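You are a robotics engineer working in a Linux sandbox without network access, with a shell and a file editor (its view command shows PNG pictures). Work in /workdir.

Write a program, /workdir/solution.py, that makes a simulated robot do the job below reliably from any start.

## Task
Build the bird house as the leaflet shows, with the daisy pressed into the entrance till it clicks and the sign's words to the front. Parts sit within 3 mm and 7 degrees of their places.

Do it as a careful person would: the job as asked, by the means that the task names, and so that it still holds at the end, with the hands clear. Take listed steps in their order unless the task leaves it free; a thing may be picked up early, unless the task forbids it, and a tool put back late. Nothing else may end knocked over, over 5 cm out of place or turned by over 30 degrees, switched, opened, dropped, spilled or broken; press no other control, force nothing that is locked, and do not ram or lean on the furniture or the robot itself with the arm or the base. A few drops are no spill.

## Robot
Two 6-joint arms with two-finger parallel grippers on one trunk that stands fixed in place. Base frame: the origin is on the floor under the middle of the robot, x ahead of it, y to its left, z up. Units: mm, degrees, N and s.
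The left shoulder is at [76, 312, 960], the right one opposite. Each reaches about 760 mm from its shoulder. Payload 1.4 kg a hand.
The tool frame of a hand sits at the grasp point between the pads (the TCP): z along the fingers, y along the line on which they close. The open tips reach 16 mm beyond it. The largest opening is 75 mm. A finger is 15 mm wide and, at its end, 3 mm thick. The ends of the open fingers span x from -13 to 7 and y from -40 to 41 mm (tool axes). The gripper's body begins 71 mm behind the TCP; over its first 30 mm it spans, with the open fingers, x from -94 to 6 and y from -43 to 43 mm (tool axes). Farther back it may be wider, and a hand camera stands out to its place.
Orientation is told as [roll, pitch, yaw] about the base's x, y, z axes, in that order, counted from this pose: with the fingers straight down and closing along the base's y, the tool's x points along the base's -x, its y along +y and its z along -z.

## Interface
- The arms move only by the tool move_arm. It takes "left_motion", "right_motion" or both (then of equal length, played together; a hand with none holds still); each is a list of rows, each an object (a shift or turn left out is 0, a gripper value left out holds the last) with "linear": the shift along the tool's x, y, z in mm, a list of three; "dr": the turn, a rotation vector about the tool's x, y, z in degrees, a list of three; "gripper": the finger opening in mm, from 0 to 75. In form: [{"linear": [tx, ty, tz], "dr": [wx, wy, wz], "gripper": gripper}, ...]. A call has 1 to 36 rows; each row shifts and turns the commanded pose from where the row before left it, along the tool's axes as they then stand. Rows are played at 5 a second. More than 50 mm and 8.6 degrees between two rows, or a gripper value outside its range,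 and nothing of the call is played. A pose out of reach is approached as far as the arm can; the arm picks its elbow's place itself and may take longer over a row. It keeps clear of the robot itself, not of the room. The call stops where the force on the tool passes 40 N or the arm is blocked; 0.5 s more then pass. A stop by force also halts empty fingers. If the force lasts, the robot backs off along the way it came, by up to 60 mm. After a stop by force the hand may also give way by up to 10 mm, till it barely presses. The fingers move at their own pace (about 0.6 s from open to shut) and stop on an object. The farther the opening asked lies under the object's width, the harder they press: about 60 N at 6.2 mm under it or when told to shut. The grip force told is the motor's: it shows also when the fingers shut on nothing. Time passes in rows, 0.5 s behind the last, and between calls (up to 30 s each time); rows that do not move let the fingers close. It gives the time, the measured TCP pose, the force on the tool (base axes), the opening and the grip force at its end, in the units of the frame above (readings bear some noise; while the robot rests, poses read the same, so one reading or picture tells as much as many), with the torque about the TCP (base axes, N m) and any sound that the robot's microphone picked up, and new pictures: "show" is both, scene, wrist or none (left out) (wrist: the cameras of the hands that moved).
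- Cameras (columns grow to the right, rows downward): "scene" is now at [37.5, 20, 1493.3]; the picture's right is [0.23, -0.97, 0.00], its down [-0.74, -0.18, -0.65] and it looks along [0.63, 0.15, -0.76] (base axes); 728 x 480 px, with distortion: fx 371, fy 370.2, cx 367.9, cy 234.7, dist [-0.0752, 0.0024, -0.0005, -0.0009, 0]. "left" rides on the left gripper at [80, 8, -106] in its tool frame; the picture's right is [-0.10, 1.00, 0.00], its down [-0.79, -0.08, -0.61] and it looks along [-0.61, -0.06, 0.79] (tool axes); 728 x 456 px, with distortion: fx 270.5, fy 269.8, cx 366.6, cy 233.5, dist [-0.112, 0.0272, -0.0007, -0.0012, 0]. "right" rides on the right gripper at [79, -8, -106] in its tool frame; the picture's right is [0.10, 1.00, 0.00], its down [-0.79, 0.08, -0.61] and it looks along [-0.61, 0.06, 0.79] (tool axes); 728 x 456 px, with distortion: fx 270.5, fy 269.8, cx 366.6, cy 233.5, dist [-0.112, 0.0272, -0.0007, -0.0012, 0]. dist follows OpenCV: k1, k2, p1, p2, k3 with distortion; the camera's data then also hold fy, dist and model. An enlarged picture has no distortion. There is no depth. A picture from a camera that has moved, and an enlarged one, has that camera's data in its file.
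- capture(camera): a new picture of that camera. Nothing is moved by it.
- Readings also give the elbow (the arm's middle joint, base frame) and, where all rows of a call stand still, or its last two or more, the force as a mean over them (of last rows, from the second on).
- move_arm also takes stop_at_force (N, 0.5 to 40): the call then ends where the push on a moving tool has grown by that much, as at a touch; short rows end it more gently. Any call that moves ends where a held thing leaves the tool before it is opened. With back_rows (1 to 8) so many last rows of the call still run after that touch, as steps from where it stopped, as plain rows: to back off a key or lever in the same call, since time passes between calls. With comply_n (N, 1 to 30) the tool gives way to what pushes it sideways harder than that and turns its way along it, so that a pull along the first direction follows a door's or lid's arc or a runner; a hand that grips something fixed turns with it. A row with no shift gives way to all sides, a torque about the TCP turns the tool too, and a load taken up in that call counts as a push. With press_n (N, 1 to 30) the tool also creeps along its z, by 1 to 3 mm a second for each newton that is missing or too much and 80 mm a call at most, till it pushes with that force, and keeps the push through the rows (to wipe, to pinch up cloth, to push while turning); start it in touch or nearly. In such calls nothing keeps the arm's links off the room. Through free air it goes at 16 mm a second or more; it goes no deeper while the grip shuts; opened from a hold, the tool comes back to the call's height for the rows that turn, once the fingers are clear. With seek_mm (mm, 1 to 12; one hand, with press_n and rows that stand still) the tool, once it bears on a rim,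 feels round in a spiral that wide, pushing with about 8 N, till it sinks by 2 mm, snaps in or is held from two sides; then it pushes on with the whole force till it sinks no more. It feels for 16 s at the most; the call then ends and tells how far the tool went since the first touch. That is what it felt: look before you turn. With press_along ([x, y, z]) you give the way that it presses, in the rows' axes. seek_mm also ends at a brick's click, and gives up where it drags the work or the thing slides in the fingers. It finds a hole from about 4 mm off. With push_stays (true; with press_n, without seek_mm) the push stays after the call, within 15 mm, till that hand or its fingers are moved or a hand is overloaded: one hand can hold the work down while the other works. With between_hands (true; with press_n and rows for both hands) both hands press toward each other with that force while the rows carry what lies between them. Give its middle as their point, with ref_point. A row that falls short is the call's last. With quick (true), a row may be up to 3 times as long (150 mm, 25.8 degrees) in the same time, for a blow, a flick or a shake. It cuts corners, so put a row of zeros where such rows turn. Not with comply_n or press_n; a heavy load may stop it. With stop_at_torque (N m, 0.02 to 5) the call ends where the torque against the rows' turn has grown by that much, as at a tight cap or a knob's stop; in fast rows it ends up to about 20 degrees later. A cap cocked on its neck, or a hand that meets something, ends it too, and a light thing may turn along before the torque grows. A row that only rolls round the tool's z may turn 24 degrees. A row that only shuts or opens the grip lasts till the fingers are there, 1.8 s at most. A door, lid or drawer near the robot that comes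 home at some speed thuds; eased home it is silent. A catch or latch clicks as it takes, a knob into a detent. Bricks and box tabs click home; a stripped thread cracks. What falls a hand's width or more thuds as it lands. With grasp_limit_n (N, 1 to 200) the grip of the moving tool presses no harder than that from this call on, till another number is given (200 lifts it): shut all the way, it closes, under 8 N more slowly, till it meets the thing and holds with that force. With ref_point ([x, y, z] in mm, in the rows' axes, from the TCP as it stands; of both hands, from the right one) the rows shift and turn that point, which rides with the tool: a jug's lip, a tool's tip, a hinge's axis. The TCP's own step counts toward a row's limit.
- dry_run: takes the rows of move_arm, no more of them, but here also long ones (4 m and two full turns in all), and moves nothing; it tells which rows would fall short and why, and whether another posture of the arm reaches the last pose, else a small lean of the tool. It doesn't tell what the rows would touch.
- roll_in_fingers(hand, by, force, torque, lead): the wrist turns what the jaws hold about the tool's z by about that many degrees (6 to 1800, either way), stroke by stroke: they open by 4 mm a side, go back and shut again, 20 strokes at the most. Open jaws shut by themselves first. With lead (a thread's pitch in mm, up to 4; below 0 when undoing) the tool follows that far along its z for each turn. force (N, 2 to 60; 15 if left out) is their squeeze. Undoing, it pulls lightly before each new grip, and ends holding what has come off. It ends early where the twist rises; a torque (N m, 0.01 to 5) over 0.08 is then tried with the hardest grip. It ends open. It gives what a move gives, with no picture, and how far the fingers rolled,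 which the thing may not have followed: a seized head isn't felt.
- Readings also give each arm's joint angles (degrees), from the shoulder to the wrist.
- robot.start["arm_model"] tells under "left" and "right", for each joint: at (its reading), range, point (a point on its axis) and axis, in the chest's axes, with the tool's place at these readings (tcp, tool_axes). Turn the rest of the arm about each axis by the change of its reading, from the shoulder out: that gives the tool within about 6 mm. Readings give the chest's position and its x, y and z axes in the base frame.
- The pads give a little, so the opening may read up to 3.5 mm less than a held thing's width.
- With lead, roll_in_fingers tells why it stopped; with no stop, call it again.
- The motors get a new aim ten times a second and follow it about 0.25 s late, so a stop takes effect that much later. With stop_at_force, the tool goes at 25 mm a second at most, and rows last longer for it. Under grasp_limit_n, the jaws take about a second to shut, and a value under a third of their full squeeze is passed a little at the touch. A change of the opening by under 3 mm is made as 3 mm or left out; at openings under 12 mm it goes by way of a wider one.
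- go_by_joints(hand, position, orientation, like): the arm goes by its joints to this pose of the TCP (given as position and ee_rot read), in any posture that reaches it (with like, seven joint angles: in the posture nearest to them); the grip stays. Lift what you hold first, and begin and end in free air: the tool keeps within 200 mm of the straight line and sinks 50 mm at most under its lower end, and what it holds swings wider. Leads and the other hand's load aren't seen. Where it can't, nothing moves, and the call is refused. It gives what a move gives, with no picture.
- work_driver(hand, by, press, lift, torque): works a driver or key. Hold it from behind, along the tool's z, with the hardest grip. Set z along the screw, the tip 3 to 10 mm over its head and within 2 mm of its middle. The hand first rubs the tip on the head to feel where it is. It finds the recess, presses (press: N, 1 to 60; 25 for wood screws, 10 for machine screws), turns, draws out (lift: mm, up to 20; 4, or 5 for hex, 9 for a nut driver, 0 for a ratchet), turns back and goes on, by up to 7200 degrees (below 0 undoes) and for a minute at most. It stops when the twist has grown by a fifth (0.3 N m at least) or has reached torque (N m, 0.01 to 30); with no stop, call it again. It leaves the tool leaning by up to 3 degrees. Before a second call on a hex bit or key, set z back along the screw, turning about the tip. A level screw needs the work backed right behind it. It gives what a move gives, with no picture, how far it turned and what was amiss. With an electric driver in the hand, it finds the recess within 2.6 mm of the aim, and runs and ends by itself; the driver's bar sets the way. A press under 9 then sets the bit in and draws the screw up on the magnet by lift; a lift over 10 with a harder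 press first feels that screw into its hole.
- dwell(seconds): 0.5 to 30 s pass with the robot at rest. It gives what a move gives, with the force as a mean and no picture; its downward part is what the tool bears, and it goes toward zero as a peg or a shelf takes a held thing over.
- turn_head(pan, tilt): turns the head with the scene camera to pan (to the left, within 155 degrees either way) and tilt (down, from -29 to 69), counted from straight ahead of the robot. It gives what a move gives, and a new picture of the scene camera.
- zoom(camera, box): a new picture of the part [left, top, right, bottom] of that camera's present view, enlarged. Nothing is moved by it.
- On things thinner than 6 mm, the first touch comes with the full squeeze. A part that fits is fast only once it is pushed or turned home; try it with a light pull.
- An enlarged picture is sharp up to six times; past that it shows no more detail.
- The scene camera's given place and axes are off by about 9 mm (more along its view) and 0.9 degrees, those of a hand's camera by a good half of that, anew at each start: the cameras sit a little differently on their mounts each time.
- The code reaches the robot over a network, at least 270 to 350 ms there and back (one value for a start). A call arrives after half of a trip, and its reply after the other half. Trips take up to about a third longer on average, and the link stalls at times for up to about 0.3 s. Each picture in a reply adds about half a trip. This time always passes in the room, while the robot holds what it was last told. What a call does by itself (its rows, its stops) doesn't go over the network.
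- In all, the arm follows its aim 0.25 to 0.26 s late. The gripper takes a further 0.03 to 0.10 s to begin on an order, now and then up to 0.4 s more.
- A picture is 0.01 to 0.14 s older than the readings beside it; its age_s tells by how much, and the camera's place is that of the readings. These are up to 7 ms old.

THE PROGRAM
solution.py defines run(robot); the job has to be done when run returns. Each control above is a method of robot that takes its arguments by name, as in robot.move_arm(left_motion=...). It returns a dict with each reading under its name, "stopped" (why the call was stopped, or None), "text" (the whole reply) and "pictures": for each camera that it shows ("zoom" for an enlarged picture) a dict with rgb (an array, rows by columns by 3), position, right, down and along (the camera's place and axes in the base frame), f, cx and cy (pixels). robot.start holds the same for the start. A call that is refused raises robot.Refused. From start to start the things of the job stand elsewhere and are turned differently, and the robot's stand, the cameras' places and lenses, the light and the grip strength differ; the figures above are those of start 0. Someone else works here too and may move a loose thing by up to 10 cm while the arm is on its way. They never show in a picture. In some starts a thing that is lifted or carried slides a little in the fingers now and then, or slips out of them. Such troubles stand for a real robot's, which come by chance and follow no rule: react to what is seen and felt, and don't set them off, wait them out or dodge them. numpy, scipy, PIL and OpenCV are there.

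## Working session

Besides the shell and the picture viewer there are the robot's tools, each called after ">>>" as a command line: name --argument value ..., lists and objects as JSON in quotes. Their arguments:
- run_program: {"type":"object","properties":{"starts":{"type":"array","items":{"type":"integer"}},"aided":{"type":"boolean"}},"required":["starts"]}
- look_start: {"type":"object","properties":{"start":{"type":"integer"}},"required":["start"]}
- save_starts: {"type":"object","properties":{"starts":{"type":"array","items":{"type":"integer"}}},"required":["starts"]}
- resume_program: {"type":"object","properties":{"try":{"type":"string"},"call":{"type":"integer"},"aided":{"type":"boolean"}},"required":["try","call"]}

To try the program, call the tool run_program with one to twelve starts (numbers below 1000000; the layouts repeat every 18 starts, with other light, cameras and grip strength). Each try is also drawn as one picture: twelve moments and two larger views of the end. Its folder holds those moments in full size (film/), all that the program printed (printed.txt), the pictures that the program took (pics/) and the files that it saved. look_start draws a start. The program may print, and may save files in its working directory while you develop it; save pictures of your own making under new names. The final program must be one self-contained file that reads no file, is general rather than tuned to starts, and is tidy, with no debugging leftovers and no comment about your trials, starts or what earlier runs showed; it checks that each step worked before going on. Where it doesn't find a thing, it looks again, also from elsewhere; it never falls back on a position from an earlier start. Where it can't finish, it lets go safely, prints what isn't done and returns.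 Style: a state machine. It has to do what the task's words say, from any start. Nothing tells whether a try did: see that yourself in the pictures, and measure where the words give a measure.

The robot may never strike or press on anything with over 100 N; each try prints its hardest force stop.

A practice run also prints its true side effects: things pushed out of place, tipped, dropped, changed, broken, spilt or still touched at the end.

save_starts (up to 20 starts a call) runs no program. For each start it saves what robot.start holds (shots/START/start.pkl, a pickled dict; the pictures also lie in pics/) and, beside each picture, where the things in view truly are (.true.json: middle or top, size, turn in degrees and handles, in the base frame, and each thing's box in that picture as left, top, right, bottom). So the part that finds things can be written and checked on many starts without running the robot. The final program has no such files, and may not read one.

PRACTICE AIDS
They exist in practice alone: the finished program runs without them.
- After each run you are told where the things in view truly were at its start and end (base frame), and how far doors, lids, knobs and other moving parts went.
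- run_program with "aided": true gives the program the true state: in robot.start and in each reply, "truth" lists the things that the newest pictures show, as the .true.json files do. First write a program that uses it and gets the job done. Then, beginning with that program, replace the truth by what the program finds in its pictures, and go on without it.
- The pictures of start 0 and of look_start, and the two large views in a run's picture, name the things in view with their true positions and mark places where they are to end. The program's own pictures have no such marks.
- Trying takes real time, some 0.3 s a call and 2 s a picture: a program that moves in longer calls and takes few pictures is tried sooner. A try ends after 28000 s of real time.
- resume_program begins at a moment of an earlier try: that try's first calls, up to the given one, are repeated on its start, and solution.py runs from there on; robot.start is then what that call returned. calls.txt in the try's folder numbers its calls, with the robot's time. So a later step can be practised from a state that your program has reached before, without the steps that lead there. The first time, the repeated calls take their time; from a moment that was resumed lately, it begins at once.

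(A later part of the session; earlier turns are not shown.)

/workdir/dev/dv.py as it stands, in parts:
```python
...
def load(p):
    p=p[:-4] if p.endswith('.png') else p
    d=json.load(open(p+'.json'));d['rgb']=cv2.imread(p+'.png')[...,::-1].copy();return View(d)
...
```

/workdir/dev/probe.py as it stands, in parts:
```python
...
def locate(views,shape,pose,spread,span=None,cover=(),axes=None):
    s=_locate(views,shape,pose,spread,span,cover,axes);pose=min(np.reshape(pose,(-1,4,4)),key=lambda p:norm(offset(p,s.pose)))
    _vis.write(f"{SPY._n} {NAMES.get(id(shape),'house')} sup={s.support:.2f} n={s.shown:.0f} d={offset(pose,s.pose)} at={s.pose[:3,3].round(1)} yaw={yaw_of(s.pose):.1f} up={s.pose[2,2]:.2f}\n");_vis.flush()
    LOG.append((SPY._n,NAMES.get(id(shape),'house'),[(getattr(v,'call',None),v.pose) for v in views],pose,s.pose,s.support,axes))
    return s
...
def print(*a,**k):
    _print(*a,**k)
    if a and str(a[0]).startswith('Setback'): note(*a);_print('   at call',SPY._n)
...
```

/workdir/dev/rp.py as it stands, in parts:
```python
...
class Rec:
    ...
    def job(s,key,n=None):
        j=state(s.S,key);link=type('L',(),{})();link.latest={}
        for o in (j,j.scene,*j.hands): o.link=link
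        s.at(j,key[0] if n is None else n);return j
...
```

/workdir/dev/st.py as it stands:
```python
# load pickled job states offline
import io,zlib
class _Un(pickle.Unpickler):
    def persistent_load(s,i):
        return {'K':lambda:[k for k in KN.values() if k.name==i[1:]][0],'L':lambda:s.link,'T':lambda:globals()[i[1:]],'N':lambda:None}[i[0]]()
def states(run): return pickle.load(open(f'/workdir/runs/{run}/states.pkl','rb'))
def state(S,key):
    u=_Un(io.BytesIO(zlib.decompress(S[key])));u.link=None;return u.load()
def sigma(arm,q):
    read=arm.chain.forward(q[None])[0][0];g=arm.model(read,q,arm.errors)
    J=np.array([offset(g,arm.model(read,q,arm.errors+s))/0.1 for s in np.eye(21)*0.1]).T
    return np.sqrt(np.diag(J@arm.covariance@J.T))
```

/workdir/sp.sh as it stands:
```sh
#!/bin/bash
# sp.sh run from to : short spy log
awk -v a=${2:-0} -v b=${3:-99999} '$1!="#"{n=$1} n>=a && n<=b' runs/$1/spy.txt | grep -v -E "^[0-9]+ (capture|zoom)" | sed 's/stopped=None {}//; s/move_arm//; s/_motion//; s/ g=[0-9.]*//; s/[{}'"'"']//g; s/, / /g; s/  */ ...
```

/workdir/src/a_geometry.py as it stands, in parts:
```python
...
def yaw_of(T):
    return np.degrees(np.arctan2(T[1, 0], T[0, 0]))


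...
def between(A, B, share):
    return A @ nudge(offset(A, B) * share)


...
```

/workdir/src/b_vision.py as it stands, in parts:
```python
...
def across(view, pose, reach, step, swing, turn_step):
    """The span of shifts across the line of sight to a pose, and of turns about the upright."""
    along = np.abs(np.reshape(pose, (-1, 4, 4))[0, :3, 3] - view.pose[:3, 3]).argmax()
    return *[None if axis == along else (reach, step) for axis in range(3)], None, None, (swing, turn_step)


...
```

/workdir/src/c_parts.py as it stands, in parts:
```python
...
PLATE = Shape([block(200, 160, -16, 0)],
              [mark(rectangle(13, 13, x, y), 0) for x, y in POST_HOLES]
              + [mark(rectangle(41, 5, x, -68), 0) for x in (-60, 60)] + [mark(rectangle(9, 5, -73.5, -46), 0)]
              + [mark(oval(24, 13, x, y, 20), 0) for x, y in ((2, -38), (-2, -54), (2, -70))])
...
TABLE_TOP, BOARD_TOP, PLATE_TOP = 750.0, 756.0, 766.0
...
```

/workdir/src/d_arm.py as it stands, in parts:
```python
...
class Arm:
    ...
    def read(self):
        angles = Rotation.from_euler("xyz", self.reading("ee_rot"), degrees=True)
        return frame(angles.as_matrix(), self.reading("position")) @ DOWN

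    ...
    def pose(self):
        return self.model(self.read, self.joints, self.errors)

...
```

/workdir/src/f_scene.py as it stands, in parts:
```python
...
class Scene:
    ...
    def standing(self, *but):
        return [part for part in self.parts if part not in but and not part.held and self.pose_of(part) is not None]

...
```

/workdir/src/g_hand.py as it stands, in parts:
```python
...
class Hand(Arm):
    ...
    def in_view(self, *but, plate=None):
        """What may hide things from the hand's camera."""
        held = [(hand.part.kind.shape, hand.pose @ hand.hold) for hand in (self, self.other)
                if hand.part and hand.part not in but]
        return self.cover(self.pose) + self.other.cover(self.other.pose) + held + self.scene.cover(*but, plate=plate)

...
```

View /workdir/runs/049_start264/film.png

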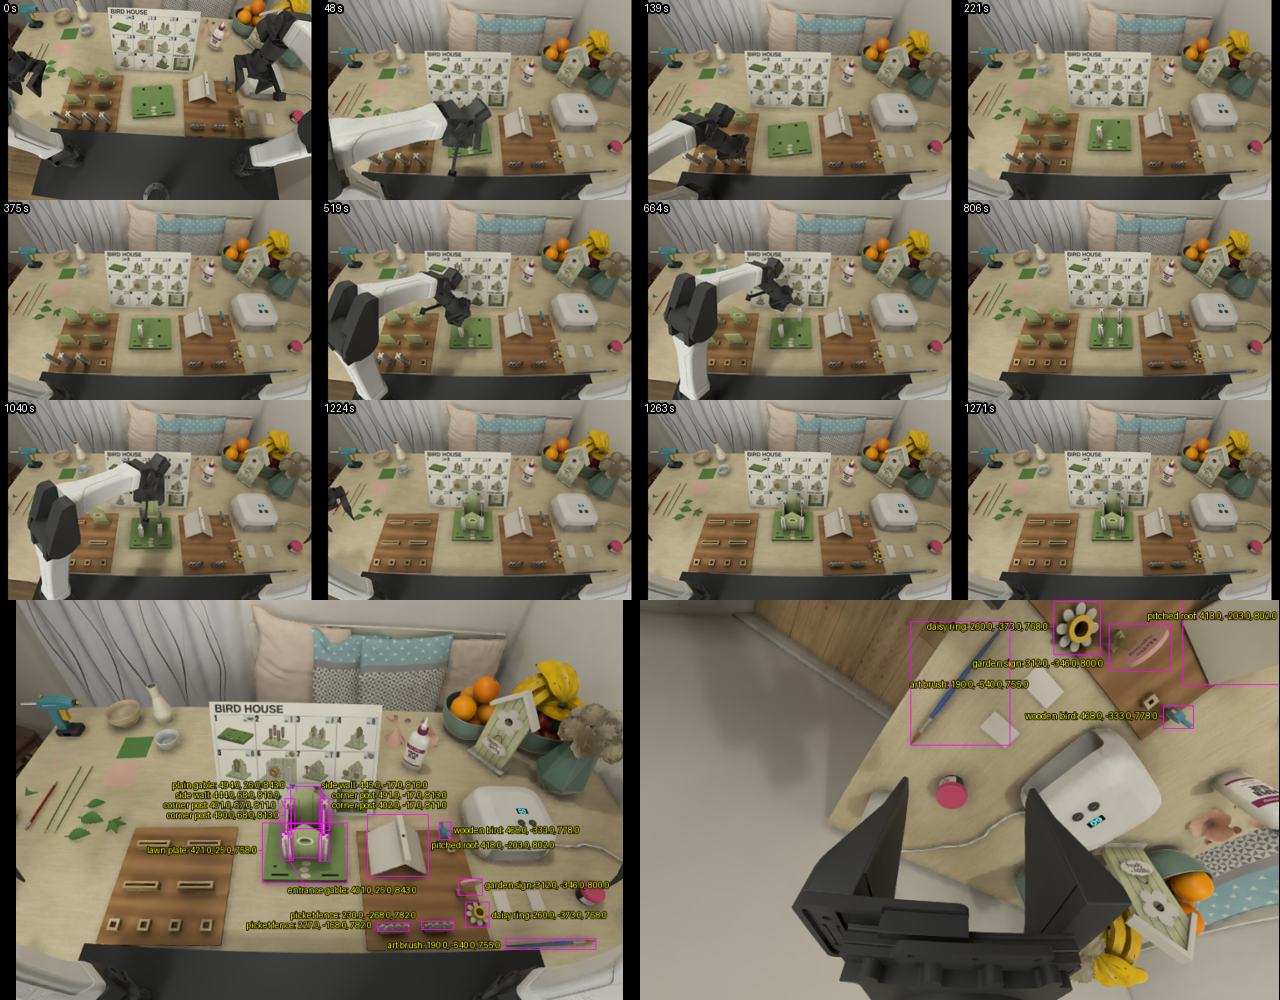

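```bash
cd /workdir && ./sp.sh 049_start264 45 245 200 | cut -c1-170 | grep -v "left: [0-9]* t=.*gap=\(19\|34\|28\|33\).[0-9] $" | head -120
```

```text
47 right: 7 t=91.8 p=[345.6 -26.7 928.1] r=[-1.1 -9.0 88.3] f=[-2.1 -1.5 -1.1] gap=74.8 
49 right: 12 t=96.3 p=[257.6 21.8 915.9] r=[0.1 -18.4 18.4] f=[3.3 4.1 0.5] gap=74.8 
51 right: 27 t=103.9 p=[333.6 -327.9 958.0] r=[-1.4 -10.1 85.5] f=[-1.8 0.8 -0.5] gap=74.8 
53 right: 24 t=111.9 p=[294.8 -179.0 957.4] r=[1.2 -10.1 -54.5] f=[2.4 0.3 0.5] gap=74.8 
55 right: 36 t=121.2 p=[194.9 -524.7 1020.8] r=[-0.3 -4.9 -54.8] f=[-0.9 3.3 -1.9] gap=74.8 
# survey None None
56 turn_head pan: 0 tilt: 52 t=122.5 p=[194.9 -524.7 1020.8] r=[-0.4 -4.9 -54.8] f=[0.3 0.9 -0.8] gap=74.8 
# choose None None
# plan_righting None None
# pick post 3 L20/20
# steady post 3 L20/20
# carry post 3 L20/20
# holderr [ 0.1 0.3 0.3 -0.7 0.2 0.5]
# mouth [[-1.8 -2.3 44.2]] rot [-0.6 0.4 -0.1] lag [-1.3 1.1 -0.4]
# insert post 3 L20/20
# holderr [ 0.1 0.2 0.3 -0.7 0.2 0.6]
# mouth [[1.9 1.8 8.6]] rot [0.4 0. 0.3] lag [ 0.2 -0.2 0.9]
# holderr [-0. 0.2 0.4 -0.6 0.2 0.6]
# mouth [[0.2 -0.2 3.6]] rot [ 0. 0.1 -0.2] lag [0.5 0.5 0.7]
# lead -2.6 -> [ 0.3 -0.6 -2.9 0.1 -0. 0.2]
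# lead -5.5 -> [ 0.2 -0.7 -5.6 0.1 -0. 0.2]
# push_home [ 0.7 -0.9 -0.6 -0. -0. 0.3]
# release post 3 L20/20
# check post 3 L20/20
# seat (np.True_ array([-0.2 0.4 -0.5 0.2 -0. 0.5]))
# survey post 3 L20/20
92 turn_head pan: 0 tilt: 52 t=182.6 p=[194.8 -525.6 1021.1] r=[-0.3 -4.9 -54.9] f=[0.5 0.4 -0.1] gap=74.8 
# choose post None
# plan_righting post None
# turn_plate post None
103 left: 18 stop_at_force: 20 t=207.0 p=[360.8 71.0 852.4] r=[-8.4 -21.9 -83.0] f=[-3.9 1.0 4.5] gap=19.2 
# survey post None
110 turn_head pan: 0 tilt: 52 t=224.2 p=[194.8 -525.7 1021.1] r=[-0.3 -4.9 -54.9] f=[0.0 1.3 0.5] gap=74.8 
# choose post None
# plan_righting post None
# turn_plate post None
120 left: 10 stop_at_force: 20 t=245.1 p=[363.8 72.3 854.7] r=[-9.7 -31.8 -81.4] f=[-5.4 3.5 6.7] gap=19.2 
# survey post None
127 turn_head pan: 0 tilt: 52 t=261.7 p=[194.8 -525.7 1021.1] r=[-0.3 -4.9 -54.9] f=[-0.3 0.2 -0.5] gap=74.8 
# choose post None
# plan_righting post None
# turn_plate post None
137 left: 10 stop_at_force: 20 t=282.6 p=[365.2 72.3 854.9] r=[-8.9 -32.0 -82.0] f=[-6.4 2.4 6.7] gap=19.2 
# survey post None
144 turn_head pan: 0 tilt: 52 t=299.3 p=[194.8 -525.7 1021.0] r=[-0.3 -4.9 -54.9] f=[1.0 -0.2 -0.8] gap=74.8 
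# choose post None
# plan_righting post None
# turn_plate post None
154 left: 10 stop_at_force: 20 t=319.9 p=[365.1 71.1 854.5] r=[-9.3 -31.5 -81.6] f=[-5.9 2.5 6.2] gap=19.2 
# survey post None
161 turn_head pan: 0 tilt: 52 t=337.3 p=[194.8 -525.7 1021.0] r=[-0.2 -4.9 -54.9] f=[0.8 0.4 -0.3] gap=74.8 
# choose post None
# plan_righting post None
# turn_plate post None
172 left: 10 stop_at_force: 20 t=358.8 p=[367.3 70.3 854.6] r=[-8.2 -31.9 -81.5] f=[-4.8 1.4 6.1] gap=19.2 
# survey post None
179 turn_head pan: 0 tilt: 52 t=376.2 p=[194.8 -525.6 1021.0] r=[-0.2 -4.9 -54.9] f=[1.1 1.6 -0.1] gap=74.8 
# choose post None
# plan_righting post None
# turn_plate post None
189 left: 10 stop_at_force: 20 t=397.0 p=[368.1 70.5 852.9] r=[-8.2 -32.0 -80.9] f=[-2.0 0.0 4.8] gap=19.2 
# survey post None
196 turn_head pan: 0 tilt: 52 t=414.3 p=[194.8 -525.6 1020.9] r=[-0.2 -4.9 -54.9] f=[0.3 -0.3 -0.2] gap=74.8 
# choose post None
# plan_righting post None
# turn_plate post None
206 left: 10 stop_at_force: 20 t=435.1 p=[368.0 70.9 854.4] r=[-8.1 -32.3 -80.4] f=[-5.8 2.4 6.6] gap=19.2 
# survey post None
213 turn_head pan: 0 tilt: 52 t=452.6 p=[194.8 -525.6 1020.9] r=[-0.2 -4.8 -54.9] f=[0.4 0.8 -0.2] gap=74.8 
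# choose post None
# turn_plate post None
223 left: 10 stop_at_force: 20 t=473.7 p=[368.0 70.7 855.5] r=[-8.0 -32.2 -80.9] f=[-5.1 2.9 6.3] gap=19.2 
# survey post None
230 turn_head pan: 0 tilt: 52 t=490.8 p=[194.9 -525.6 1020.9] r=[-0.2 -4.8 -54.8] f=[0.7 -0.1 -0.1] gap=74.8 
# choose post None
# turn_plate post None
241 left: 10 stop_at_force: 20 t=512.5 p=[369.1 70.4 853.8] r=[-7.4 -32.4 -81.0] f=[-6.4 3.4 5.1] gap=19.2 
# survey post None
```

```bash
cd /workdir && ./sp.sh 049_start264 92 128 200 | cut -c1-170; awk '$1>=92 && $1<=128' runs/049_start264/vision.txt | cut -c1-160 | grep -v " left \| right "; for r in runs/04[0-9]_start*; do n=$(grep -c '^# turn_plate' $r/spy.txt 2>/dev/null); s=${r##*start}; echo -n "$((s%18)):$n "; done
```

```text
92 turn_head pan: 0 tilt: 52 t=182.6 p=[194.8 -525.6 1021.1] r=[-0.3 -4.9 -54.9] f=[0.5 0.4 -0.1] gap=74.8 
# choose post None
# plan_righting post None
# turn_plate post None
95 left: 36 t=193.0 p=[348.7 150.6 910.9] r=[-2.1 -22.3 -61.4] f=[-3.1 2.7 -0.5] gap=34.3 
96 left: 5 t=194.8 p=[316.4 90.1 898.6] r=[-0.5 -24.9 -78.3] f=[-1.5 0.5 0.1] gap=34.3 
99 left: 3 t=197.6 p=[316.6 81.6 879.7] r=[-0.8 -25.0 -78.7] f=[1.0 0.6 -0.2] gap=34.3 
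100 left: 6 t=199.7 p=[315.7 72.5 853.5] r=[-1.4 -24.6 -78.5] f=[-2.7 1.9 -0.3] gap=34.3 
101 left: 1 t=200.7 p=[317.1 73.2 853.9] r=[-1.4 -24.7 -78.3] f=[-2.0 1.7 0.0] gap=34.3 
102 left: 1 t=202.0 p=[316.7 72.9 854.0] r=[-1.4 -24.7 -78.4] f=[0.1 0.3 -0.1] gap=19.2 
103 left: 18 stop_at_force: 20 t=207.0 p=[360.8 71.0 852.4] r=[-8.4 -21.9 -83.0] f=[-3.9 1.0 4.5] gap=19.2 
105 left: 4 t=209.4 p=[358.7 70.1 853.1] r=[-8.8 -22.0 -82.9] f=[0.2 -0.9 1.4] gap=19.2 
106 left: 1 t=210.8 p=[358.9 70.2 853.1] r=[-8.7 -22.0 -82.9] f=[0.1 0.3 -0.5] gap=28.2 
107 left: 8 t=213.3 p=[358.7 74.6 894.5] r=[-8.9 -21.8 -83.0] f=[-3.4 2.5 -0.3] gap=28.2 
# survey post None
108 left: 36 t=221.5 p=[230.4 514.4 1010.3] r=[-1.6 -5.6 44.0] f=[0.3 0.0 -0.1] gap=28.2 
109 left: 3 t=222.9 p=[197.0 525.9 1019.1] r=[0.0 -5.2 54.4] f=[0.1 1.2 0.4] gap=28.2 
110 turn_head pan: 0 tilt: 52 t=224.2 p=[194.8 -525.7 1021.1] r=[-0.3 -4.9 -54.9] f=[0.0 1.3 0.5] gap=74.8 
# choose post None
# plan_righting post None
# turn_plate post None
113 left: 36 t=234.6 p=[354.7 113.5 899.5] r=[-0.4 -33.6 -82.6] f=[3.4 -1.0 -0.4] gap=34.2 
114 left: 1 t=235.7 p=[346.4 98.7 896.4] r=[0.3 -34.4 -86.7] f=[-3.3 0.9 -0.7] gap=34.2 
117 left: 3 t=238.6 p=[346.0 87.0 879.9] r=[0.2 -34.7 -87.0] f=[-0.1 -0.2 1.1] gap=34.2 
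118 left: 6 t=240.7 p=[346.4 73.9 857.2] r=[-0.3 -34.5 -86.8] f=[0.9 0.3 0.8] gap=34.2 
119 left: 1 t=241.9 p=[346.1 73.9 856.5] r=[-0.6 -34.5 -86.7] f=[-1.2 0.5 0.5] gap=19.2 
120 left: 10 stop_at_force: 20 t=245.1 p=[363.8 72.3 854.7] r=[-9.7 -31.8 -81.4] f=[-5.4 3.5 6.7] gap=19.2 
122 left: 4 t=247.5 p=[361.8 71.1 855.4] r=[-10.1 -31.8 -81.4] f=[-1.4 2.1 2.4] gap=19.2 
123 left: 1 t=248.7 p=[361.7 71.1 855.4] r=[-10.1 -31.8 -81.5] f=[-2.1 0.7 0.6] gap=28.3 
124 left: 8 t=251.2 p=[361.0 81.4 893.7] r=[-10.8 -31.1 -81.0] f=[0.5 -0.1 -2.8] gap=28.2 
# survey post None
125 left: 36 t=259.3 p=[208.2 522.6 1013.7] r=[-0.6 -5.1 50.9] f=[-0.5 -1.0 -1.0] gap=28.2 
126 left: 1 t=260.4 p=[196.2 525.4 1017.5] r=[-0.1 -4.8 54.7] f=[1.5 1.0 -1.6] gap=28.2 
127 turn_head pan: 0 tilt: 52 t=261.7 p=[194.8 -525.7 1021.1] r=[-0.3 -4.9 -54.9] f=[-0.3 0.2 -0.5] gap=74.8 
93 plate sup=0.98 n=201 d=[ 0.    0.   -0.02 -0.    0.   -0.  ] at=[343.4  60.4 766. ] yaw=-82.3 up=1.00
94 post sup=0.85 n=122 d=[-0.06  0.04 -0.18 -0.21 -0.   -0.45] at=[318.4  99.6 765.3] yaw=-82.3 up=1.00
97 plate sup=0.99 n=169 d=[ 0.87 -1.3  -0.05 -0.17 -0.21 -0.16] at=[342.2  59.4 766. ] yaw=-82.5 up=1.00
97 plate sup=0.99 n=169 d=[ 0.87 -1.3  -0.05 -0.17 -0.21 -0.16] at=[342.2  59.4 765.9] yaw=-82.5 up=1.00
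98 post sup=0.73 n=101 d=[-0.2   0.3   0.02  0.01  0.21  0.03] at=[317.9  99.2 765.3] yaw=-81.9 up=1.00
98 post sup=0.74 n=101 d=[-0.6   0.35  0.17  0.03  0.32 -0.04] at=[317.9  99.6 765.5] yaw=-82.0 up=1.00
104 plate sup=0.43 n=168 d=[-2.12 -0.89 -0.42  0.53  0.48 -3.02] at=[368.9  58.5 762. ] yaw=-92.9 up=0.99
111 plate sup=0.28 n=202 d=[ 5.34  7.32 -0.02 -0.   -0.   -7.5 ] at=[351.4  56.1 766. ] yaw=-89.8 up=1.00
111 plate sup=0.97 n=205 d=[ 0.05  3.68 -0.05 -0.01  0.   -0.  ] at=[366.   56.  765.9] yaw=-89.8 up=1.00
112 post sup=0.86 n=121 d=[ 0.17  0.03 -0.23 -0.1   0.14 -0.1 ] at=[346.3  98.  765.2] yaw=-89.4 up=1.00
115 plate sup=0.99 n=168 d=[ 0.84 -0.94 -0.67 -0.14 -0.12 -0.05] at=[365.1  55.2 765.3] yaw=-89.9 up=1.00
115 plate sup=0.99 n=168 d=[ 0.84 -0.94 -0.67 -0.14 -0.12 -0.05] at=[365.1  55.2 765.3] yaw=-89.9 up=1.00
116 post sup=0.73 n=108 d=[-0.25 -0.13  0.41  0.    0.23 -0.04] at=[345.7  97.9 765.3] yaw=-89.4 up=1.00
116 post sup=0.75 n=109 d=[-0.37 -0.13  0.52 -0.01  0.14 -0.13] at=[345.7  98.  765.4] yaw=-89.5 up=1.00
121 plate sup=0.41 n=159 d=[-1.14 -0.82 -0.58  0.63  0.83 -3.71] at=[370.7  57.9 761.5] yaw=-93.3 up=0.99
128 plate sup=0.99 n=200 d=[ 0.94  1.9  -0.05 -0.01  0.    0.16] at=[368.   55.1 765.9] yaw=-89.7 up=1.00
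4:1 5:1 6:1 7:1 8:2 9:1 10:1 11:2 12:2 13:2 14:1 15:2 2: 3: 4: 5: 6: 7: 8: 9: 10: 11: 12: 13: 14:1 15:2 16:1 17:1 0:1 1:3 2:1 3:2 4:1 5:1 6:1 7:1 8:2 9:1 10:1 11:3 12:2 13:1 14:1 15:2 16:2 17:1 0:1 1:1 2:1 3:2 4:1 5:1 6:1 7:1 8:2 9:1 10:1 11:2 12:9 13:1 8:0 8:0 8:0 14:1 15:2 16:1 17:1 0:1 1:3 2:1 3:2 4:1 5:1 6:1 7:1 8:2 9:1 10:1 11:2 12:10 13:1 14:1 15:2 16:2 17:1 
```

```bash
cd /workdir && cat > dev/t97.py <<'P'
# the plate's sightings during shoves
exec(open('/workdir/dev/rp.py').read())
import os
for d in sorted(sum((glob.glob('/workdir/runs/'+p+'*') for p in sys.argv[1:]),[])):
    run=d.split('/')[-1]
    if not os.path.exists(d+'/states.pkl'): continue
    L=pickle.load(open(d+'/log.pkl','rb'));S,PL=states(run);keys=[k for k in S if k[1]!='held']
    for k,key in enumerate(keys[:-1]):
        if key[1]!='turn_plate': continue
        es=[e for e in L if key[0]<e[0]<=keys[k+1][0]]
        last=max(i for i,e in enumerate(es) if e[1]!='plate' and e[1]!='house') if any(e[1] not in('plate','house') for e in es) else 0
        tilt=lambda T:np.degrees(np.arccos(min(1,T[2,2])))
        after=[e for e in L if e[0]>keys[k+1][0] and e[1]=='plate' and e[5]>.8][:1]
        print(run,int(run.split('start')[1])%18,key[0],es[last][1] if es else None,' '.join(f'{e[5]:.2f}/{tilt(e[4]):.1f}/{e[4][0,3]:.0f},{e[4][1,3]:.0f},{yaw_of(e[4]):.0f}' for e in es[last+1:]),'->',[f'{e[4][0,3]:.0f},{e[4][1,3]:.0f},{yaw_of(e[4]):.0f}' for e in after])
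P
python dev/t97.py 040 042 043 044 048 049 | awk '{print}' | cut -c1-200 > /tmp/o; wc -l /tmp/o; grep -E " 0\.[0-7]" /tmp/o; grep -v " post " /tmp/o
```

```text
113 /tmp/o
040_start166 4 97 post 0.70/1.6/427,13,-91 0.65/3.0/436,18,-94 0.63/3.2/444,21,-92 -> ['443,20,-92']
040_start167 5 90 post 0.68/2.3/431,91,-86 0.68/3.1/422,74,-86 0.68/2.5/418,67,-90 -> ['418,69,-91']
040_start168 6 91 post 0.60/4.7/397,18,-90 0.55/5.7/419,29,-91 0.55/5.1/428,32,-91 -> ['430,32,-90']
040_start169 7 93 post 0.61/2.2/445,-40,-90 0.57/3.5/438,-31,-93 0.54/3.7/437,-28,-93 0.52/3.3/437,-25,-91 -> ['440,-26,-89']
040_start170 8 111 post 0.67/2.2/483,36,-93 0.68/2.5/460,30,-90 -> ['461,33,-90']
040_start171 9 93 post 0.67/2.2/426,17,-88 0.65/3.4/421,26,-89 0.59/3.6/421,28,-90 0.57/3.5/417,28,-90 -> ['417,28,-90']
040_start172 10 95 post 0.70/2.4/454,41,-86 0.73/1.7/426,26,-91 -> ['426,29,-92']
040_start173 11 149 post 0.56/4.5/492,4,-95 0.55/4.6/468,9,-93 0.57/4.5/461,10,-91 -> ['464,1,-92']
040_start174 12 91 post 0.39/8.2/379,64,-92 -> ['376,61,-90']
040_start174 12 109 post 0.47/6.3/385,59,-94 0.40/7.7/421,49,-90 -> ['422,46,-86']
040_start175 13 93 post 0.64/2.9/408,-40,-95 0.61/3.5/407,-23,-89 0.60/3.8/406,-19,-88 -> ['410,-28,-90']
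040_start175 13 513 post 0.61/4.6/410,-25,-94 0.52/7.0/409,-8,-95 0.51/6.7/408,11,-91 -> ['406,13,-89']
040_start176 14 95 post 0.78/1.5/449,23,-94 0.64/3.7/433,39,-90 0.65/3.4/429,43,-90 -> ['428,44,-88']
040_start177 15 117 post 0.80/2.0/446,71,-88 0.73/3.0/445,56,-91 -> ['446,60,-89']
042_start212 14 135 post 0.99/0.4/430,10,-93 0.64/3.5/422,23,-91 0.65/3.3/419,28,-90 -> ['415,28,-88']
042_start213 15 118 post 0.84/1.5/428,64,-86 0.77/3.0/429,48,-91 0.71/3.5/429,44,-91 -> ['429,48,-90']
042_start214 16 106 post 0.84/0.7/437,-25,-86 0.61/3.6/437,-21,-92 0.49/4.8/436,-21,-92 0.48/5.2/438,-19,-92 -> ['440,-19,-90']
042_start215 17 91 post 0.60/4.0/405,26,-95 0.60/5.1/431,39,-91 0.63/4.5/441,43,-89 -> ['441,40,-89']
042_start216 0 90 post 0.75/2.3/474,32,-85 0.64/2.9/450,30,-90 -> ['451,33,-90']
042_start217 1 92 post 0.48/3.3/425,51,-85 0.28/5.4/445,33,-90 -> ['427,38,-90']
042_start217 1 135 post 0.98/0.2/426,37,-90 0.57/3.3/426,37,-88 0.47/5.5/427,37,-88 -> ['428,37,-90']
042_start217 1 572 entrance gable 0.97/0.2/427,35,-90 0.82/2.8/426,35,-90 0.74/4.7/425,35,-89 0.71/6.3/426,34,-90 -> ['429,37,-91']
042_start218 2 93 post 0.61/2.4/484,81,-89 0.52/3.2/466,69,-89 -> ['468,71,-90']
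042_start219 3 94 post 0.36/7.0/393,23,-92 -> ['393,27,-91']
042_start219 3 112 post 0.64/4.9/403,32,-93 0.61/5.7/427,33,-92 0.62/5.5/439,33,-91 -> ['439,30,-92']
042_start220 4 96 post 0.66/2.5/411,30,-91 0.62/3.3/424,35,-93 0.66/3.0/434,38,-92 -> ['435,36,-91']
042_start221 5 95 post 0.65/2.5/429,75,-86 0.61/3.3/421,58,-87 0.66/2.2/417,52,-90 -> ['418,55,-91']
042_start222 6 107 post 0.58/3.2/420,4,-90 0.52/3.6/442,15,-91 0.56/3.6/448,17,-91 -> ['445,17,-90']
042_start223 7 97 post 0.56/2.9/446,-50,-90 0.53/3.5/438,-39,-92 0.54/3.2/437,-37,-92 -> ['440,-39,-90']
043_start224 8 122 post 0.56/2.4/496,46,-91 0.57/2.7/476,36,-90 -> ['477,39,-90']
043_start225 9 93 post 0.72/1.9/450,21,-88 0.66/2.9/443,32,-89 0.64/2.8/439,34,-89 -> ['440,33,-90']
043_start226 10 92 post 0.68/2.2/469,38,-83 0.65/2.6/448,26,-89 -> ['447,28,-90']
043_start227 11 141 post 0.51/4.1/462,3,-94 0.53/4.4/441,17,-90 0.46/4.5/433,16,-90 -> ['437,11,-90']
043_start228 12 94 post 0.42/8.0/383,34,-93 -> ['380,32,-90']
043_start228 12 111 post 0.53/6.2/390,33,-91 0.58/4.2/444,17,-90 0.80/1.0/445,15,-90 0.98/0.4/445,14,-90 -> ['445,15,-90']
043_start229 13 102 post 0.63/2.2/428,-40,-94 0.58/4.0/427,-23,-89 0.57/4.2/427,-20,-89 -> ['431,-28,-90']
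043_start230 14 95 post 0.97/0.5/429,8,-94 0.64/3.2/417,28,-92 -> ['414,27,-90']
043_start231 15 121 post 0.83/1.9/444,54,-86 0.79/2.6/445,38,-90 0.77/2.7/445,34,-91 -> ['445,37,-90']
043_start232 16 92 post 0.61/3.0/420,-46,-88 0.42/6.2/421,-41,-93 -> ['424,-42,-90']
043_start232 16 114 post 0.91/0.4/423,-40,-90 0.49/4.7/421,-40,-92 0.44/6.1/425,-34,-92 -> ['429,-36,-89']
043_start233 17 94 post 0.69/2.4/411,33,-95 0.67/2.9/431,44,-91 -> ['432,41,-91']
043_start234 0 93 post 0.75/2.1/454,42,-86 0.77/2.2/427,39,-90 -> ['426,42,-90']
043_start235 1 96 post 0.61/3.5/421,62,-84 0.50/4.5/424,35,-90 0.50/4.6/425,31,-91 -> ['420,30,-90']
044_start236 2 118 post 0.57/3.1/460,94,-90 0.57/4.4/443,81,-90 0.57/4.0/438,78,-90 -> ['439,80,-91']
044_start237 3 94 post 0.38/5.6/403,20,-92 -> ['403,24,-91']
044_start237 3 113 post 0.67/2.9/407,26,-93 0.22/5.2/445,20,-94 -> ['430,22,-94']
044_start238 4 104 post 0.98/0.1/419,19,-90 0.63/3.3/426,24,-94 0.65/2.8/439,28,-92 -> ['440,27,-92']
044_start239 5 93 post 0.63/2.4/438,95,-87 0.59/3.1/430,78,-87 0.60/2.8/426,74,-89 -> ['427,76,-91']
044_start240 6 95 post 0.60/3.8/415,19,-90 0.55/4.1/436,28,-92 0.61/3.1/447,31,-91 -> ['450,34,-90']
044_start241 7 98 post 0.60/2.4/448,-45,-89 0.54/3.6/442,-38,-94 0.48/4.3/441,-34,-93 0.50/4.4/441,-27,-90 -> ['445,-29,-87']
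044_start242 8 134 post 0.59/2.2/496,48,-90 0.57/2.9/473,34,-90 -> ['475,37,-90']
044_start243 9 107 post 0.67/2.5/422,9,-88 0.61/3.5/418,23,-90 -> ['417,21,-91']
044_start244 10 95 post 0.67/2.2/461,58,-86 0.65/2.5/432,42,-92 -> ['432,45,-92']
044_start245 11 138 post 0.57/4.0/472,-4,-93 0.56/4.2/455,10,-91 0.56/4.0/444,13,-90 0.71/3.1/442,9,-90 -> ['445,5,-91']
044_start246 12 104 post 0.46/6.5/368,44,-92 -> ['366,42,-90']
044_start246 12 128 post 0.42/6.8/367,44,-93 -> ['366,42,-89']
044_start246 12 149 post 0.42/7.0/369,44,-93 -> ['367,42,-89']
044_start246 12 170 post 0.41/7.2/369,44,-93 -> ['367,42,-89']
044_start246 12 191 post 0.42/6.9/369,44,-93 -> ['367,42,-89']
044_start246 12 212 post 0.41/6.3/373,43,-92 -> ['370,40,-89']
044_start246 12 238 post 0.40/6.6/372,42,-92 -> ['370,40,-89']
044_start246 12 259 post 0.42/6.5/372,42,-92 -> ['370,40,-89']
044_start246 12 632 entrance gable 0.74/5.0/371,43,-89 0.70/6.9/397,36,-90 0.72/6.9/411,32,-89 -> ['411,29,-89']
044_start247 13 103 post 0.70/1.8/434,-47,-95 0.61/3.0/432,-26,-89 -> ['434,-27,-90']
048_start248 14 95 post 0.98/0.4/456,14,-94 0.66/2.7/442,28,-91 0.67/3.0/439,32,-90 -> ['436,32,-89']
048_start249 15 113 post 0.81/2.1/438,52,-87 0.74/3.3/439,37,-91 0.75/3.1/436,27,-91 -> ['438,31,-89']
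048_start250 16 92 post 0.60/2.5/428,-35,-87 0.54/4.3/430,-31,-91 0.49/5.8/430,-30,-92 0.44/6.3/432,-26,-92 -> ['436,-28,-89']
048_start251 17 92 post 0.62/4.1/392,16,-95 0.62/4.9/417,26,-91 0.64/4.6/429,31,-89 -> ['428,27,-89']
048_start252 0 91 post 0.71/2.4/462,14,-86 0.68/2.8/436,14,-90 -> ['438,16,-90']
048_start253 1 100 post 0.27/3.7/432,46,-86 -> ['419,51,-85']
048_start253 1 137 post 0.53/3.3/419,48,-85 0.40/5.9/425,37,-89 -> ['426,38,-92']
048_start253 1 157 post 0.98/0.1/425,36,-92 0.48/4.0/426,37,-90 0.43/5.7/430,28,-91 -> ['431,27,-94']
048_start254 2 93 post 0.65/1.6/481,93,-90 0.65/1.7/462,81,-90 -> ['465,84,-91']
048_start255 3 92 post 0.35/7.5/386,10,-92 -> ['384,16,-92']
048_start255 3 111 post 0.62/5.2/390,22,-93 0.59/6.8/415,24,-93 0.56/6.4/430,24,-92 -> ['431,20,-92']
048_start256 4 95 post 0.70/2.0/426,13,-91 0.67/2.6/442,24,-92 0.68/2.2/451,31,-89 -> ['451,28,-89']
048_start257 5 89 post 0.59/3.6/423,96,-86 0.60/3.9/414,78,-87 0.59/3.6/410,71,-90 -> ['411,73,-91']
048_start258 6 99 post 0.59/4.0/405,24,-92 0.54/5.1/426,34,-91 0.55/4.7/435,39,-90 -> ['434,38,-90']
048_start259 7 97 post 0.59/2.8/439,-44,-89 0.57/3.3/433,-34,-93 0.57/3.3/430,-27,-92 -> ['433,-28,-90']
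049_start260 8 119 post 0.67/1.8/474,41,-90 0.64/1.9/458,34,-90 -> ['461,36,-90']
049_start261 9 97 post 0.72/1.8/426,-6,-87 0.67/2.8/420,6,-89 -> ['419,4,-91']
049_start262 10 96 post 0.68/2.2/454,43,-84 0.68/2.3/426,29,-90 -> ['427,32,-90']
049_start263 11 132 post 0.60/4.1/476,15,-94 0.58/4.0/452,29,-90 -> ['456,20,-91']
049_start264 12 94 post 0.43/7.5/369,59,-93 -> ['366,56,-90']
049_start264 12 112 post 0.41/7.8/371,58,-93 -> ['368,55,-90']
049_start264 12 129 post 0.43/7.2/373,57,-93 -> ['370,54,-90']
049_start264 12 146 post 0.41/7.8/374,57,-93 -> ['371,54,-90']
049_start264 12 163 post 0.44/6.7/376,56,-93 -> ['373,53,-89']
049_start264 12 181 post 0.43/6.6/378,54,-92 -> ['375,52,-89']
049_start264 12 198 post 0.43/6.3/378,54,-92 -> ['375,52,-89']
049_start264 12 215 post 0.43/6.3/378,54,-92 -> ['375,52,-89']
049_start264 12 232 post 0.42/5.8/379,53,-92 -> ['376,51,-89']
049_start264 12 617 entrance gable 0.73/5.1/378,54,-89 0.71/7.3/401,49,-90 0.69/7.3/415,45,-89 -> ['415,43,-90']
049_start265 13 104 post 0.66/2.1/440,-39,-94 0.63/3.4/438,-24,-89 -> ['441,-30,-91']
049_start266 14 96 post 0.98/0.5/428,8,-94 0.69/2.2/412,28,-90 -> ['410,28,-89']
049_start267 15 125 post 0.83/1.1/433,60,-85 0.75/3.0/436,48,-91 0.72/3.5/437,41,-92 -> ['438,45,-90']
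049_start268 16 94 post 0.63/2.7/442,-29,-88 0.46/5.6/442,-22,-94 -> ['446,-24,-91']
049_start268 16 116 post 0.98/0.2/448,-22,-90 0.58/2.9/447,-22,-92 0.54/3.9/449,-14,-95 0.57/3.1/451,-8,-92 -> ['451,-9,-91']
049_start269 17 116 post 0.62/3.0/408,34,-93 0.61/3.7/430,46,-91 0.61/3.8/436,49,-90 -> ['438,47,-90']
042_start217 1 572 entrance gable 0.97/0.2/427,35,-90 0.82/2.8/426,35,-90 0.74/4.7/425,35,-89 0.71/6.3/426,34,-90 -> ['429,37,-91']
044_start246 12 632 entrance gable 0.74/5.0/371,43,-89 0.70/6.9/397,36,-90 0.72/6.9/411,32,-89 -> ['411,29,-89']
049_start264 12 617 entrance gable 0.73/5.1/378,54,-89 0.71/7.3/401,49,-90 0.69/7.3/415,45,-89 -> ['415,43,-90']
```

```bash
cd /workdir && cat > dev/t98.py <<'P'
# the plate's sightings during shoves, with level guesses
exec(open('/workdir/dev/rp.py').read())
import os
tilt=lambda T:np.degrees(np.arccos(min(1,T[2,2])))
def shoves(run):
    R=Rec(run);L=pickle.load(open(f'/workdir/runs/{run}/log.pkl','rb'));keys=[k for k in R.keys if k[1]!='held']
    for k,key in enumerate(keys[:-1]):
        if key[1]!='turn_plate' or keys[k+1][1]!='survey': continue
        es=[e for e in L if key[0]<e[0]<=keys[k+1][0]]
        last=max(i for i,e in enumerate(es) if e[1] not in('plate','house'))
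        name=R.lines[key[0]+1].split()[1].rstrip(':')
        after=[e for e in L if e[0]>keys[k+1][0] and e[1]=='plate' and e[5]>.8][:1]
        for e in es[last+1:]:
            j=R.job(keys[k+1],e[0]);h=[h for h in j.hands if h.name==name][0]
            yield j,h,R.view(h,e[0]),e,es[last][1],after[0][4] if e is es[-1] and after else None
if __name__=='__main__':
  for d in sorted(sum((glob.glob('/workdir/runs/'+p+'*') for p in sys.argv[1:]),[])):
    run=d.split('/')[-1]
    for j,h,view,e,what,after in shoves(run):
        guess=e[3] if np.shape(e[3])==(4,4) else np.reshape(e[3],(-1,4,4))[0]
        flat=standing(*guess[:2,3],PLATE_TOP,yaw_of(guess));s=f'{run} {e[0]} {what[:5]} g {tilt(guess):.1f}/{guess[2,3]:.0f} old {e[5]:.2f}'
        for gs in ([flat],[between(flat,guess,k) for k in (0,.33,.67,1)]):
            t=time.time();r=locate([view],PLATE,gs,(6,6,3,2,2,6),across(view,guess,14,1,14,1.5),h.in_view('plate',plate=flat))
            s+=f' | {r.support:.2f} tilt {tilt(r.pose):.1f} {r.pose[:3,3].round(0)} {yaw_of(r.pose):.0f} {time.time()-t:.1f}s'
        print(s,'' if after is None else f'-> {after[:2,3].round(0)} {yaw_of(after):.0f}',flush=True)
P
grep -n "LOG\|log" dev/probe.py | head; (python dev/t98.py 049_start26[458] > /tmp/o1 2>&1 &  python dev/t98.py 048_start25[035] 042_start217 044_start237 > /tmp/o2 2>&1; wait); cat /tmp/o1 /tmp/o2
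```

```text
11:    LOG.append((SPY._n,NAMES.get(id(shape),'house'),[(getattr(v,'call',None),v.pose) for v in views],pose,s.pose,s.support,axes))
Traceback (most recent call last):
  File "/workdir/dev/t98.py", line 19, in <module>
    for j,h,view,e,what,after in shoves(run):
                                 ~~~~~~^^^^^
  File "/workdir/dev/t98.py", line 14, in shoves
    j=R.job(keys[k+1],e[0]);h=[h for h in j.hands if h.name==name][0]
                              ~~~~~~~~~~~~~~~~~~~~~~~~~~~~~~~~~~~~^^^
IndexError: list index out of range
Traceback (most recent call last):
  File "/workdir/dev/t98.py", line 19, in <module>
    for j,h,view,e,what,after in shoves(run):
                                 ~~~~~~^^^^^
  File "/workdir/dev/t98.py", line 14, in shoves
    j=R.job(keys[k+1],e[0]);h=[h for h in j.hands if h.name==name][0]
                              ~~~~~~~~~~~~~~~~~~~~~~~~~~~~~~~~~~~~^^^
IndexError: list index out of range
```

```bash
cd /workdir && sed -i "s/name=R.lines\[key\[0\]+1\].split()\[1\].rstrip(':')/name='left' if 'left' in R.lines[key[0]+1][:40] else 'right'/" dev/t98.py; (python dev/t98.py 049_start26[458] > /tmp/o1 2>&1 &  python dev/t98.py 048_start25[035] 042_start217 044_start237 > /tmp/o2 2>&1; wait); cat /tmp/o1 /tmp/o2; sed -n 3p runs/049_start264/spy.txt | cut -c1-200;  grep "^95 " runs/049_start264/spy.txt | cut -c1-200
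```

```text
049_start264 104 post g 7.9/762 old 0.43 | 0.94 tilt 0.2 [368.  58. 765.] -90 0.3s | 0.94 tilt 0.2 [368.  58. 765.] -90 0.8s -> [366.  56.] -90
049_start264 121 post g 8.1/762 old 0.41 | 0.94 tilt 0.2 [370.  57. 764.] -90 0.3s | 0.94 tilt 0.1 [370.  57. 764.] -90 0.7s -> [368.  55.] -90
049_start264 138 post g 7.6/762 old 0.43 | 0.95 tilt 0.1 [372.  56. 765.] -89 0.3s | 0.95 tilt 0.1 [372.  56. 765.] -89 0.8s -> [370.  54.] -90
049_start264 155 post g 7.8/762 old 0.41 | 0.96 tilt 0.2 [373.  56. 765.] -89 0.2s | 0.96 tilt 0.2 [373.  56. 765.] -89 0.7s -> [371.  54.] -90
049_start264 173 post g 7.1/763 old 0.44 | 0.95 tilt 0.2 [375.  55. 765.] -89 0.3s | 0.95 tilt 0.2 [375.  55. 765.] -89 0.9s -> [373.  53.] -89
049_start264 190 post g 6.8/763 old 0.43 | 0.95 tilt 0.2 [377.  54. 765.] -89 0.3s | 0.95 tilt 0.2 [377.  54. 765.] -89 0.8s -> [375.  52.] -89
049_start264 207 post g 6.8/763 old 0.43 | 0.95 tilt 0.3 [377.  54. 765.] -89 0.3s | 0.95 tilt 0.3 [377.  54. 765.] -89 0.8s -> [375.  52.] -89
049_start264 224 post g 6.7/763 old 0.43 | 0.95 tilt 0.2 [377.  54. 765.] -89 0.2s | 0.95 tilt 0.2 [377.  54. 765.] -89 0.8s -> [375.  52.] -89
049_start264 242 post g 6.2/763 old 0.42 | 0.96 tilt 0.2 [379.  53. 765.] -89 0.2s | 0.96 tilt 0.2 [379.  53. 765.] -89 0.9s -> [376.  51.] -89
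049_start264 634 entra g 5.5/764 old 0.73 | 0.98 tilt 0.3 [379.  53. 766.] -89 0.2s | 0.98 tilt 0.2 [379.  53. 766.] -89 0.9s 
049_start264 636 entra g 7.8/764 old 0.71 | 0.96 tilt 0.4 [403.  48. 766.] -90 0.3s | 0.96 tilt 0.2 [403.  48. 766.] -90 0.8s 
049_start264 638 entra g 7.7/763 old 0.69 | 0.97 tilt 0.4 [417.  44. 766.] -90 0.2s | 0.97 tilt 0.2 [417.  44. 766.] -90 0.7s -> [415.  43.] -90
049_start265 114 post g 3.0/764 old 0.66 | 0.98 tilt 0.7 [440. -42. 766.] -96 0.2s | 0.98 tilt 0.7 [440. -42. 766.] -96 0.8s 
049_start265 116 post g 3.8/764 old 0.63 | 0.99 tilt 0.8 [439. -28. 766.] -91 0.2s | 0.99 tilt 0.8 [439. -28. 766.] -91 0.8s -> [441. -30.] -91
049_start268 106 post g 3.3/769 old 0.63 | 0.98 tilt 0.5 [444. -28. 766.] -87 0.2s | 0.99 tilt 0.5 [444. -28. 766.] -87 0.7s 
049_start268 108 post g 5.7/771 old 0.46 | 0.98 tilt 0.6 [446. -21. 766.] -91 0.2s | 0.98 tilt 0.6 [446. -21. 766.] -91 0.6s -> [446. -24.] -91
049_start268 125 post g 1.9/767 old 0.98 | 0.98 tilt 0.3 [448. -22. 766.] -90 0.2s | 0.98 tilt 0.3 [448. -22. 766.] -90 0.9s 
049_start268 127 post g 3.5/769 old 0.58 | 0.97 tilt 0.4 [448. -21. 766.] -91 0.2s | 0.97 tilt 0.4 [448. -21. 766.] -91 0.8s 
049_start268 129 post g 4.1/769 old 0.54 | 0.97 tilt 0.4 [451. -12. 766.] -92 0.2s | 0.97 tilt 0.3 [451. -12. 766.] -92 0.8s 
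049_start268 131 post g 3.9/769 old 0.57 | 0.98 tilt 0.4 [452.  -7. 765.] -90 0.2s | 0.98 tilt 0.4 [452.  -7. 765.] -90 0.8s -> [451.  -9.] -91
042_start217 102 post g 3.6/767 old 0.48 | 0.95 tilt 0.2 [424.  52. 767.] -85 0.2s | 0.95 tilt 0.2 [424.  52. 767.] -85 0.7s 
042_start217 104 post g 5.5/765 old 0.28 | 0.94 tilt 0.2 [429.  37. 767.] -90 0.2s | 0.95 tilt 0.2 [429.  37. 767.] -90 0.7s -> [427.  38.] -90
042_start217 145 post g 2.1/764 old 0.98 | 0.98 tilt 0.2 [426.  37. 765.] -90 0.2s | 0.98 tilt 0.2 [426.  37. 765.] -90 1.0s 
042_start217 147 post g 4.4/763 old 0.57 | 0.98 tilt 0.1 [426.  36. 765.] -90 0.2s | 0.98 tilt 0.1 [426.  36. 765.] -90 0.8s 
042_start217 149 post g 6.3/761 old 0.47 | 0.98 tilt 0.1 [427.  34. 765.] -90 0.2s | 0.98 tilt 0.1 [427.  34. 765.] -90 0.9s -> [428.  37.] -90
042_start217 589 entra g 1.6/766 old 0.97 | 0.97 tilt 0.2 [427.  35. 766.] -90 0.2s | 0.97 tilt 0.1 [427.  35. 766.] -90 0.8s 
042_start217 591 entra g 3.5/767 old 0.82 | 0.98 tilt 0.2 [427.  35. 766.] -90 0.2s | 0.98 tilt 0.1 [427.  35. 766.] -90 0.8s 
042_start217 593 entra g 5.3/767 old 0.74 | 0.97 tilt 0.4 [427.  34. 766.] -90 0.2s | 0.97 tilt 0.3 [427.  34. 766.] -90 0.7s 
042_start217 595 entra g 6.7/767 old 0.71 | 0.94 tilt 0.4 [428.  33. 766.] -91 0.2s | 0.94 tilt 0.3 [428.  33. 766.] -91 0.8s -> [429.  37.] -91
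044_start237 104 post g 6.2/764 old 0.38 | 0.98 tilt 0.2 [402.  22. 764.] -91 0.2s | 0.98 tilt 0.2 [402.  22. 764.] -91 0.5s -> [403.  24.] -91
044_start237 123 post g 4.0/764 old 0.67 | 0.97 tilt 0.3 [409.  25. 765.] -93 0.2s | 0.97 tilt 0.3 [409.  25. 765.] -93 0.8s 
044_start237 125 post g 4.6/763 old 0.22 | 0.95 tilt 0.4 [432.  24. 765.] -93 0.2s | 0.95 tilt 0.4 [432.  24. 765.] -93 0.6s -> [430.  22.] -94
048_start250 102 post g 3.2/769 old 0.60 | 0.98 tilt 0.4 [430. -35. 767.] -86 0.2s | 0.98 tilt 0.4 [430. -35. 767.] -86 0.6s 
048_start250 104 post g 4.8/770 old 0.54 | 0.97 tilt 0.5 [433. -30. 766.] -90 0.2s | 0.98 tilt 0.3 [433. -30. 766.] -90 0.6s 
048_start250 106 post g 6.1/770 old 0.49 | 0.98 tilt 0.5 [434. -30. 766.] -90 0.2s | 0.98 tilt 0.5 [434. -30. 766.] -90 0.6s 
048_start250 108 post g 6.6/771 old 0.44 | 0.98 tilt 0.6 [436. -26. 766.] -89 0.2s | 0.98 tilt 0.6 [436. -26. 766.] -89 0.7s -> [436. -28.] -89
048_start253 112 post g 3.9/767 old 0.27 | 0.37 tilt 0.4 [426.  47. 764.] -85 0.1s | 0.95 tilt 0.1 [420.  49. 767.] -85 0.7s -> [419.  51.] -85
048_start253 147 post g 4.2/762 old 0.53 | 0.98 tilt 0.1 [419.  47. 765.] -86 0.2s | 0.98 tilt 0.1 [419.  47. 765.] -86 0.8s 
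048_start253 149 post g 6.6/761 old 0.40 | 0.97 tilt 0.3 [425.  35. 765.] -92 0.3s | 0.97 tilt 0.2 [425.  35. 765.] -92 0.9s -> [426.  38.] -92
048_start253 170 post g 2.4/764 old 0.98 | 0.98 tilt 0.0 [425.  36. 765.] -92 0.2s | 0.98 tilt 0.0 [425.  36. 765.] -92 0.8s 
048_start253 172 post g 5.0/762 old 0.48 | 0.98 tilt 0.3 [425.  35. 765.] -92 0.2s | 0.98 tilt 0.2 [425.  35. 765.] -92 0.8s 
048_start253 174 post g 6.2/762 old 0.43 | 0.98 tilt 0.1 [429.  26. 765.] -94 0.2s | 0.98 tilt 0.1 [429.  26. 765.] -94 0.7s -> [431.  27.] -94
048_start255 102 post g 7.5/764 old 0.35 | 0.98 tilt 0.2 [382.  14. 763.] -92 0.1s | 0.98 tilt 0.2 [382.  14. 763.] -92 0.4s -> [384.  16.] -92
048_start255 120 post g 5.8/765 old 0.62 | 0.98 tilt 0.5 [392.  20. 765.] -93 0.2s | 0.98 tilt 0.4 [392.  20. 765.] -93 0.6s 
048_start255 122 post g 7.3/764 old 0.59 | 0.98 tilt 0.5 [417.  22. 765.] -93 0.2s | 0.98 tilt 0.5 [417.  22. 765.] -93 0.6s 
048_start255 124 post g 6.8/764 old 0.56 | 0.97 tilt 0.5 [432.  22. 765.] -92 0.2s | 0.97 tilt 0.4 [432.  22. 765.] -92 0.6s -> [431.  20.] -92
2 move_arm {'right_motion': 11} t=5.8 p=[194.4, -524.7, 1020.1] r=[-0.1, -5.3, -54.7] f=[-0.1, 0.9, -1.0] gap=75.0 g=0.0 stopped=None {}
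95 move_arm {'left_motion': 36} t=193.0 p=[348.7, 150.6, 910.9] r=[-2.1, -22.3, -61.4] f=[-3.1, 2.7, -0.5] gap=34.3 g=0.0 stopped=None {}
```

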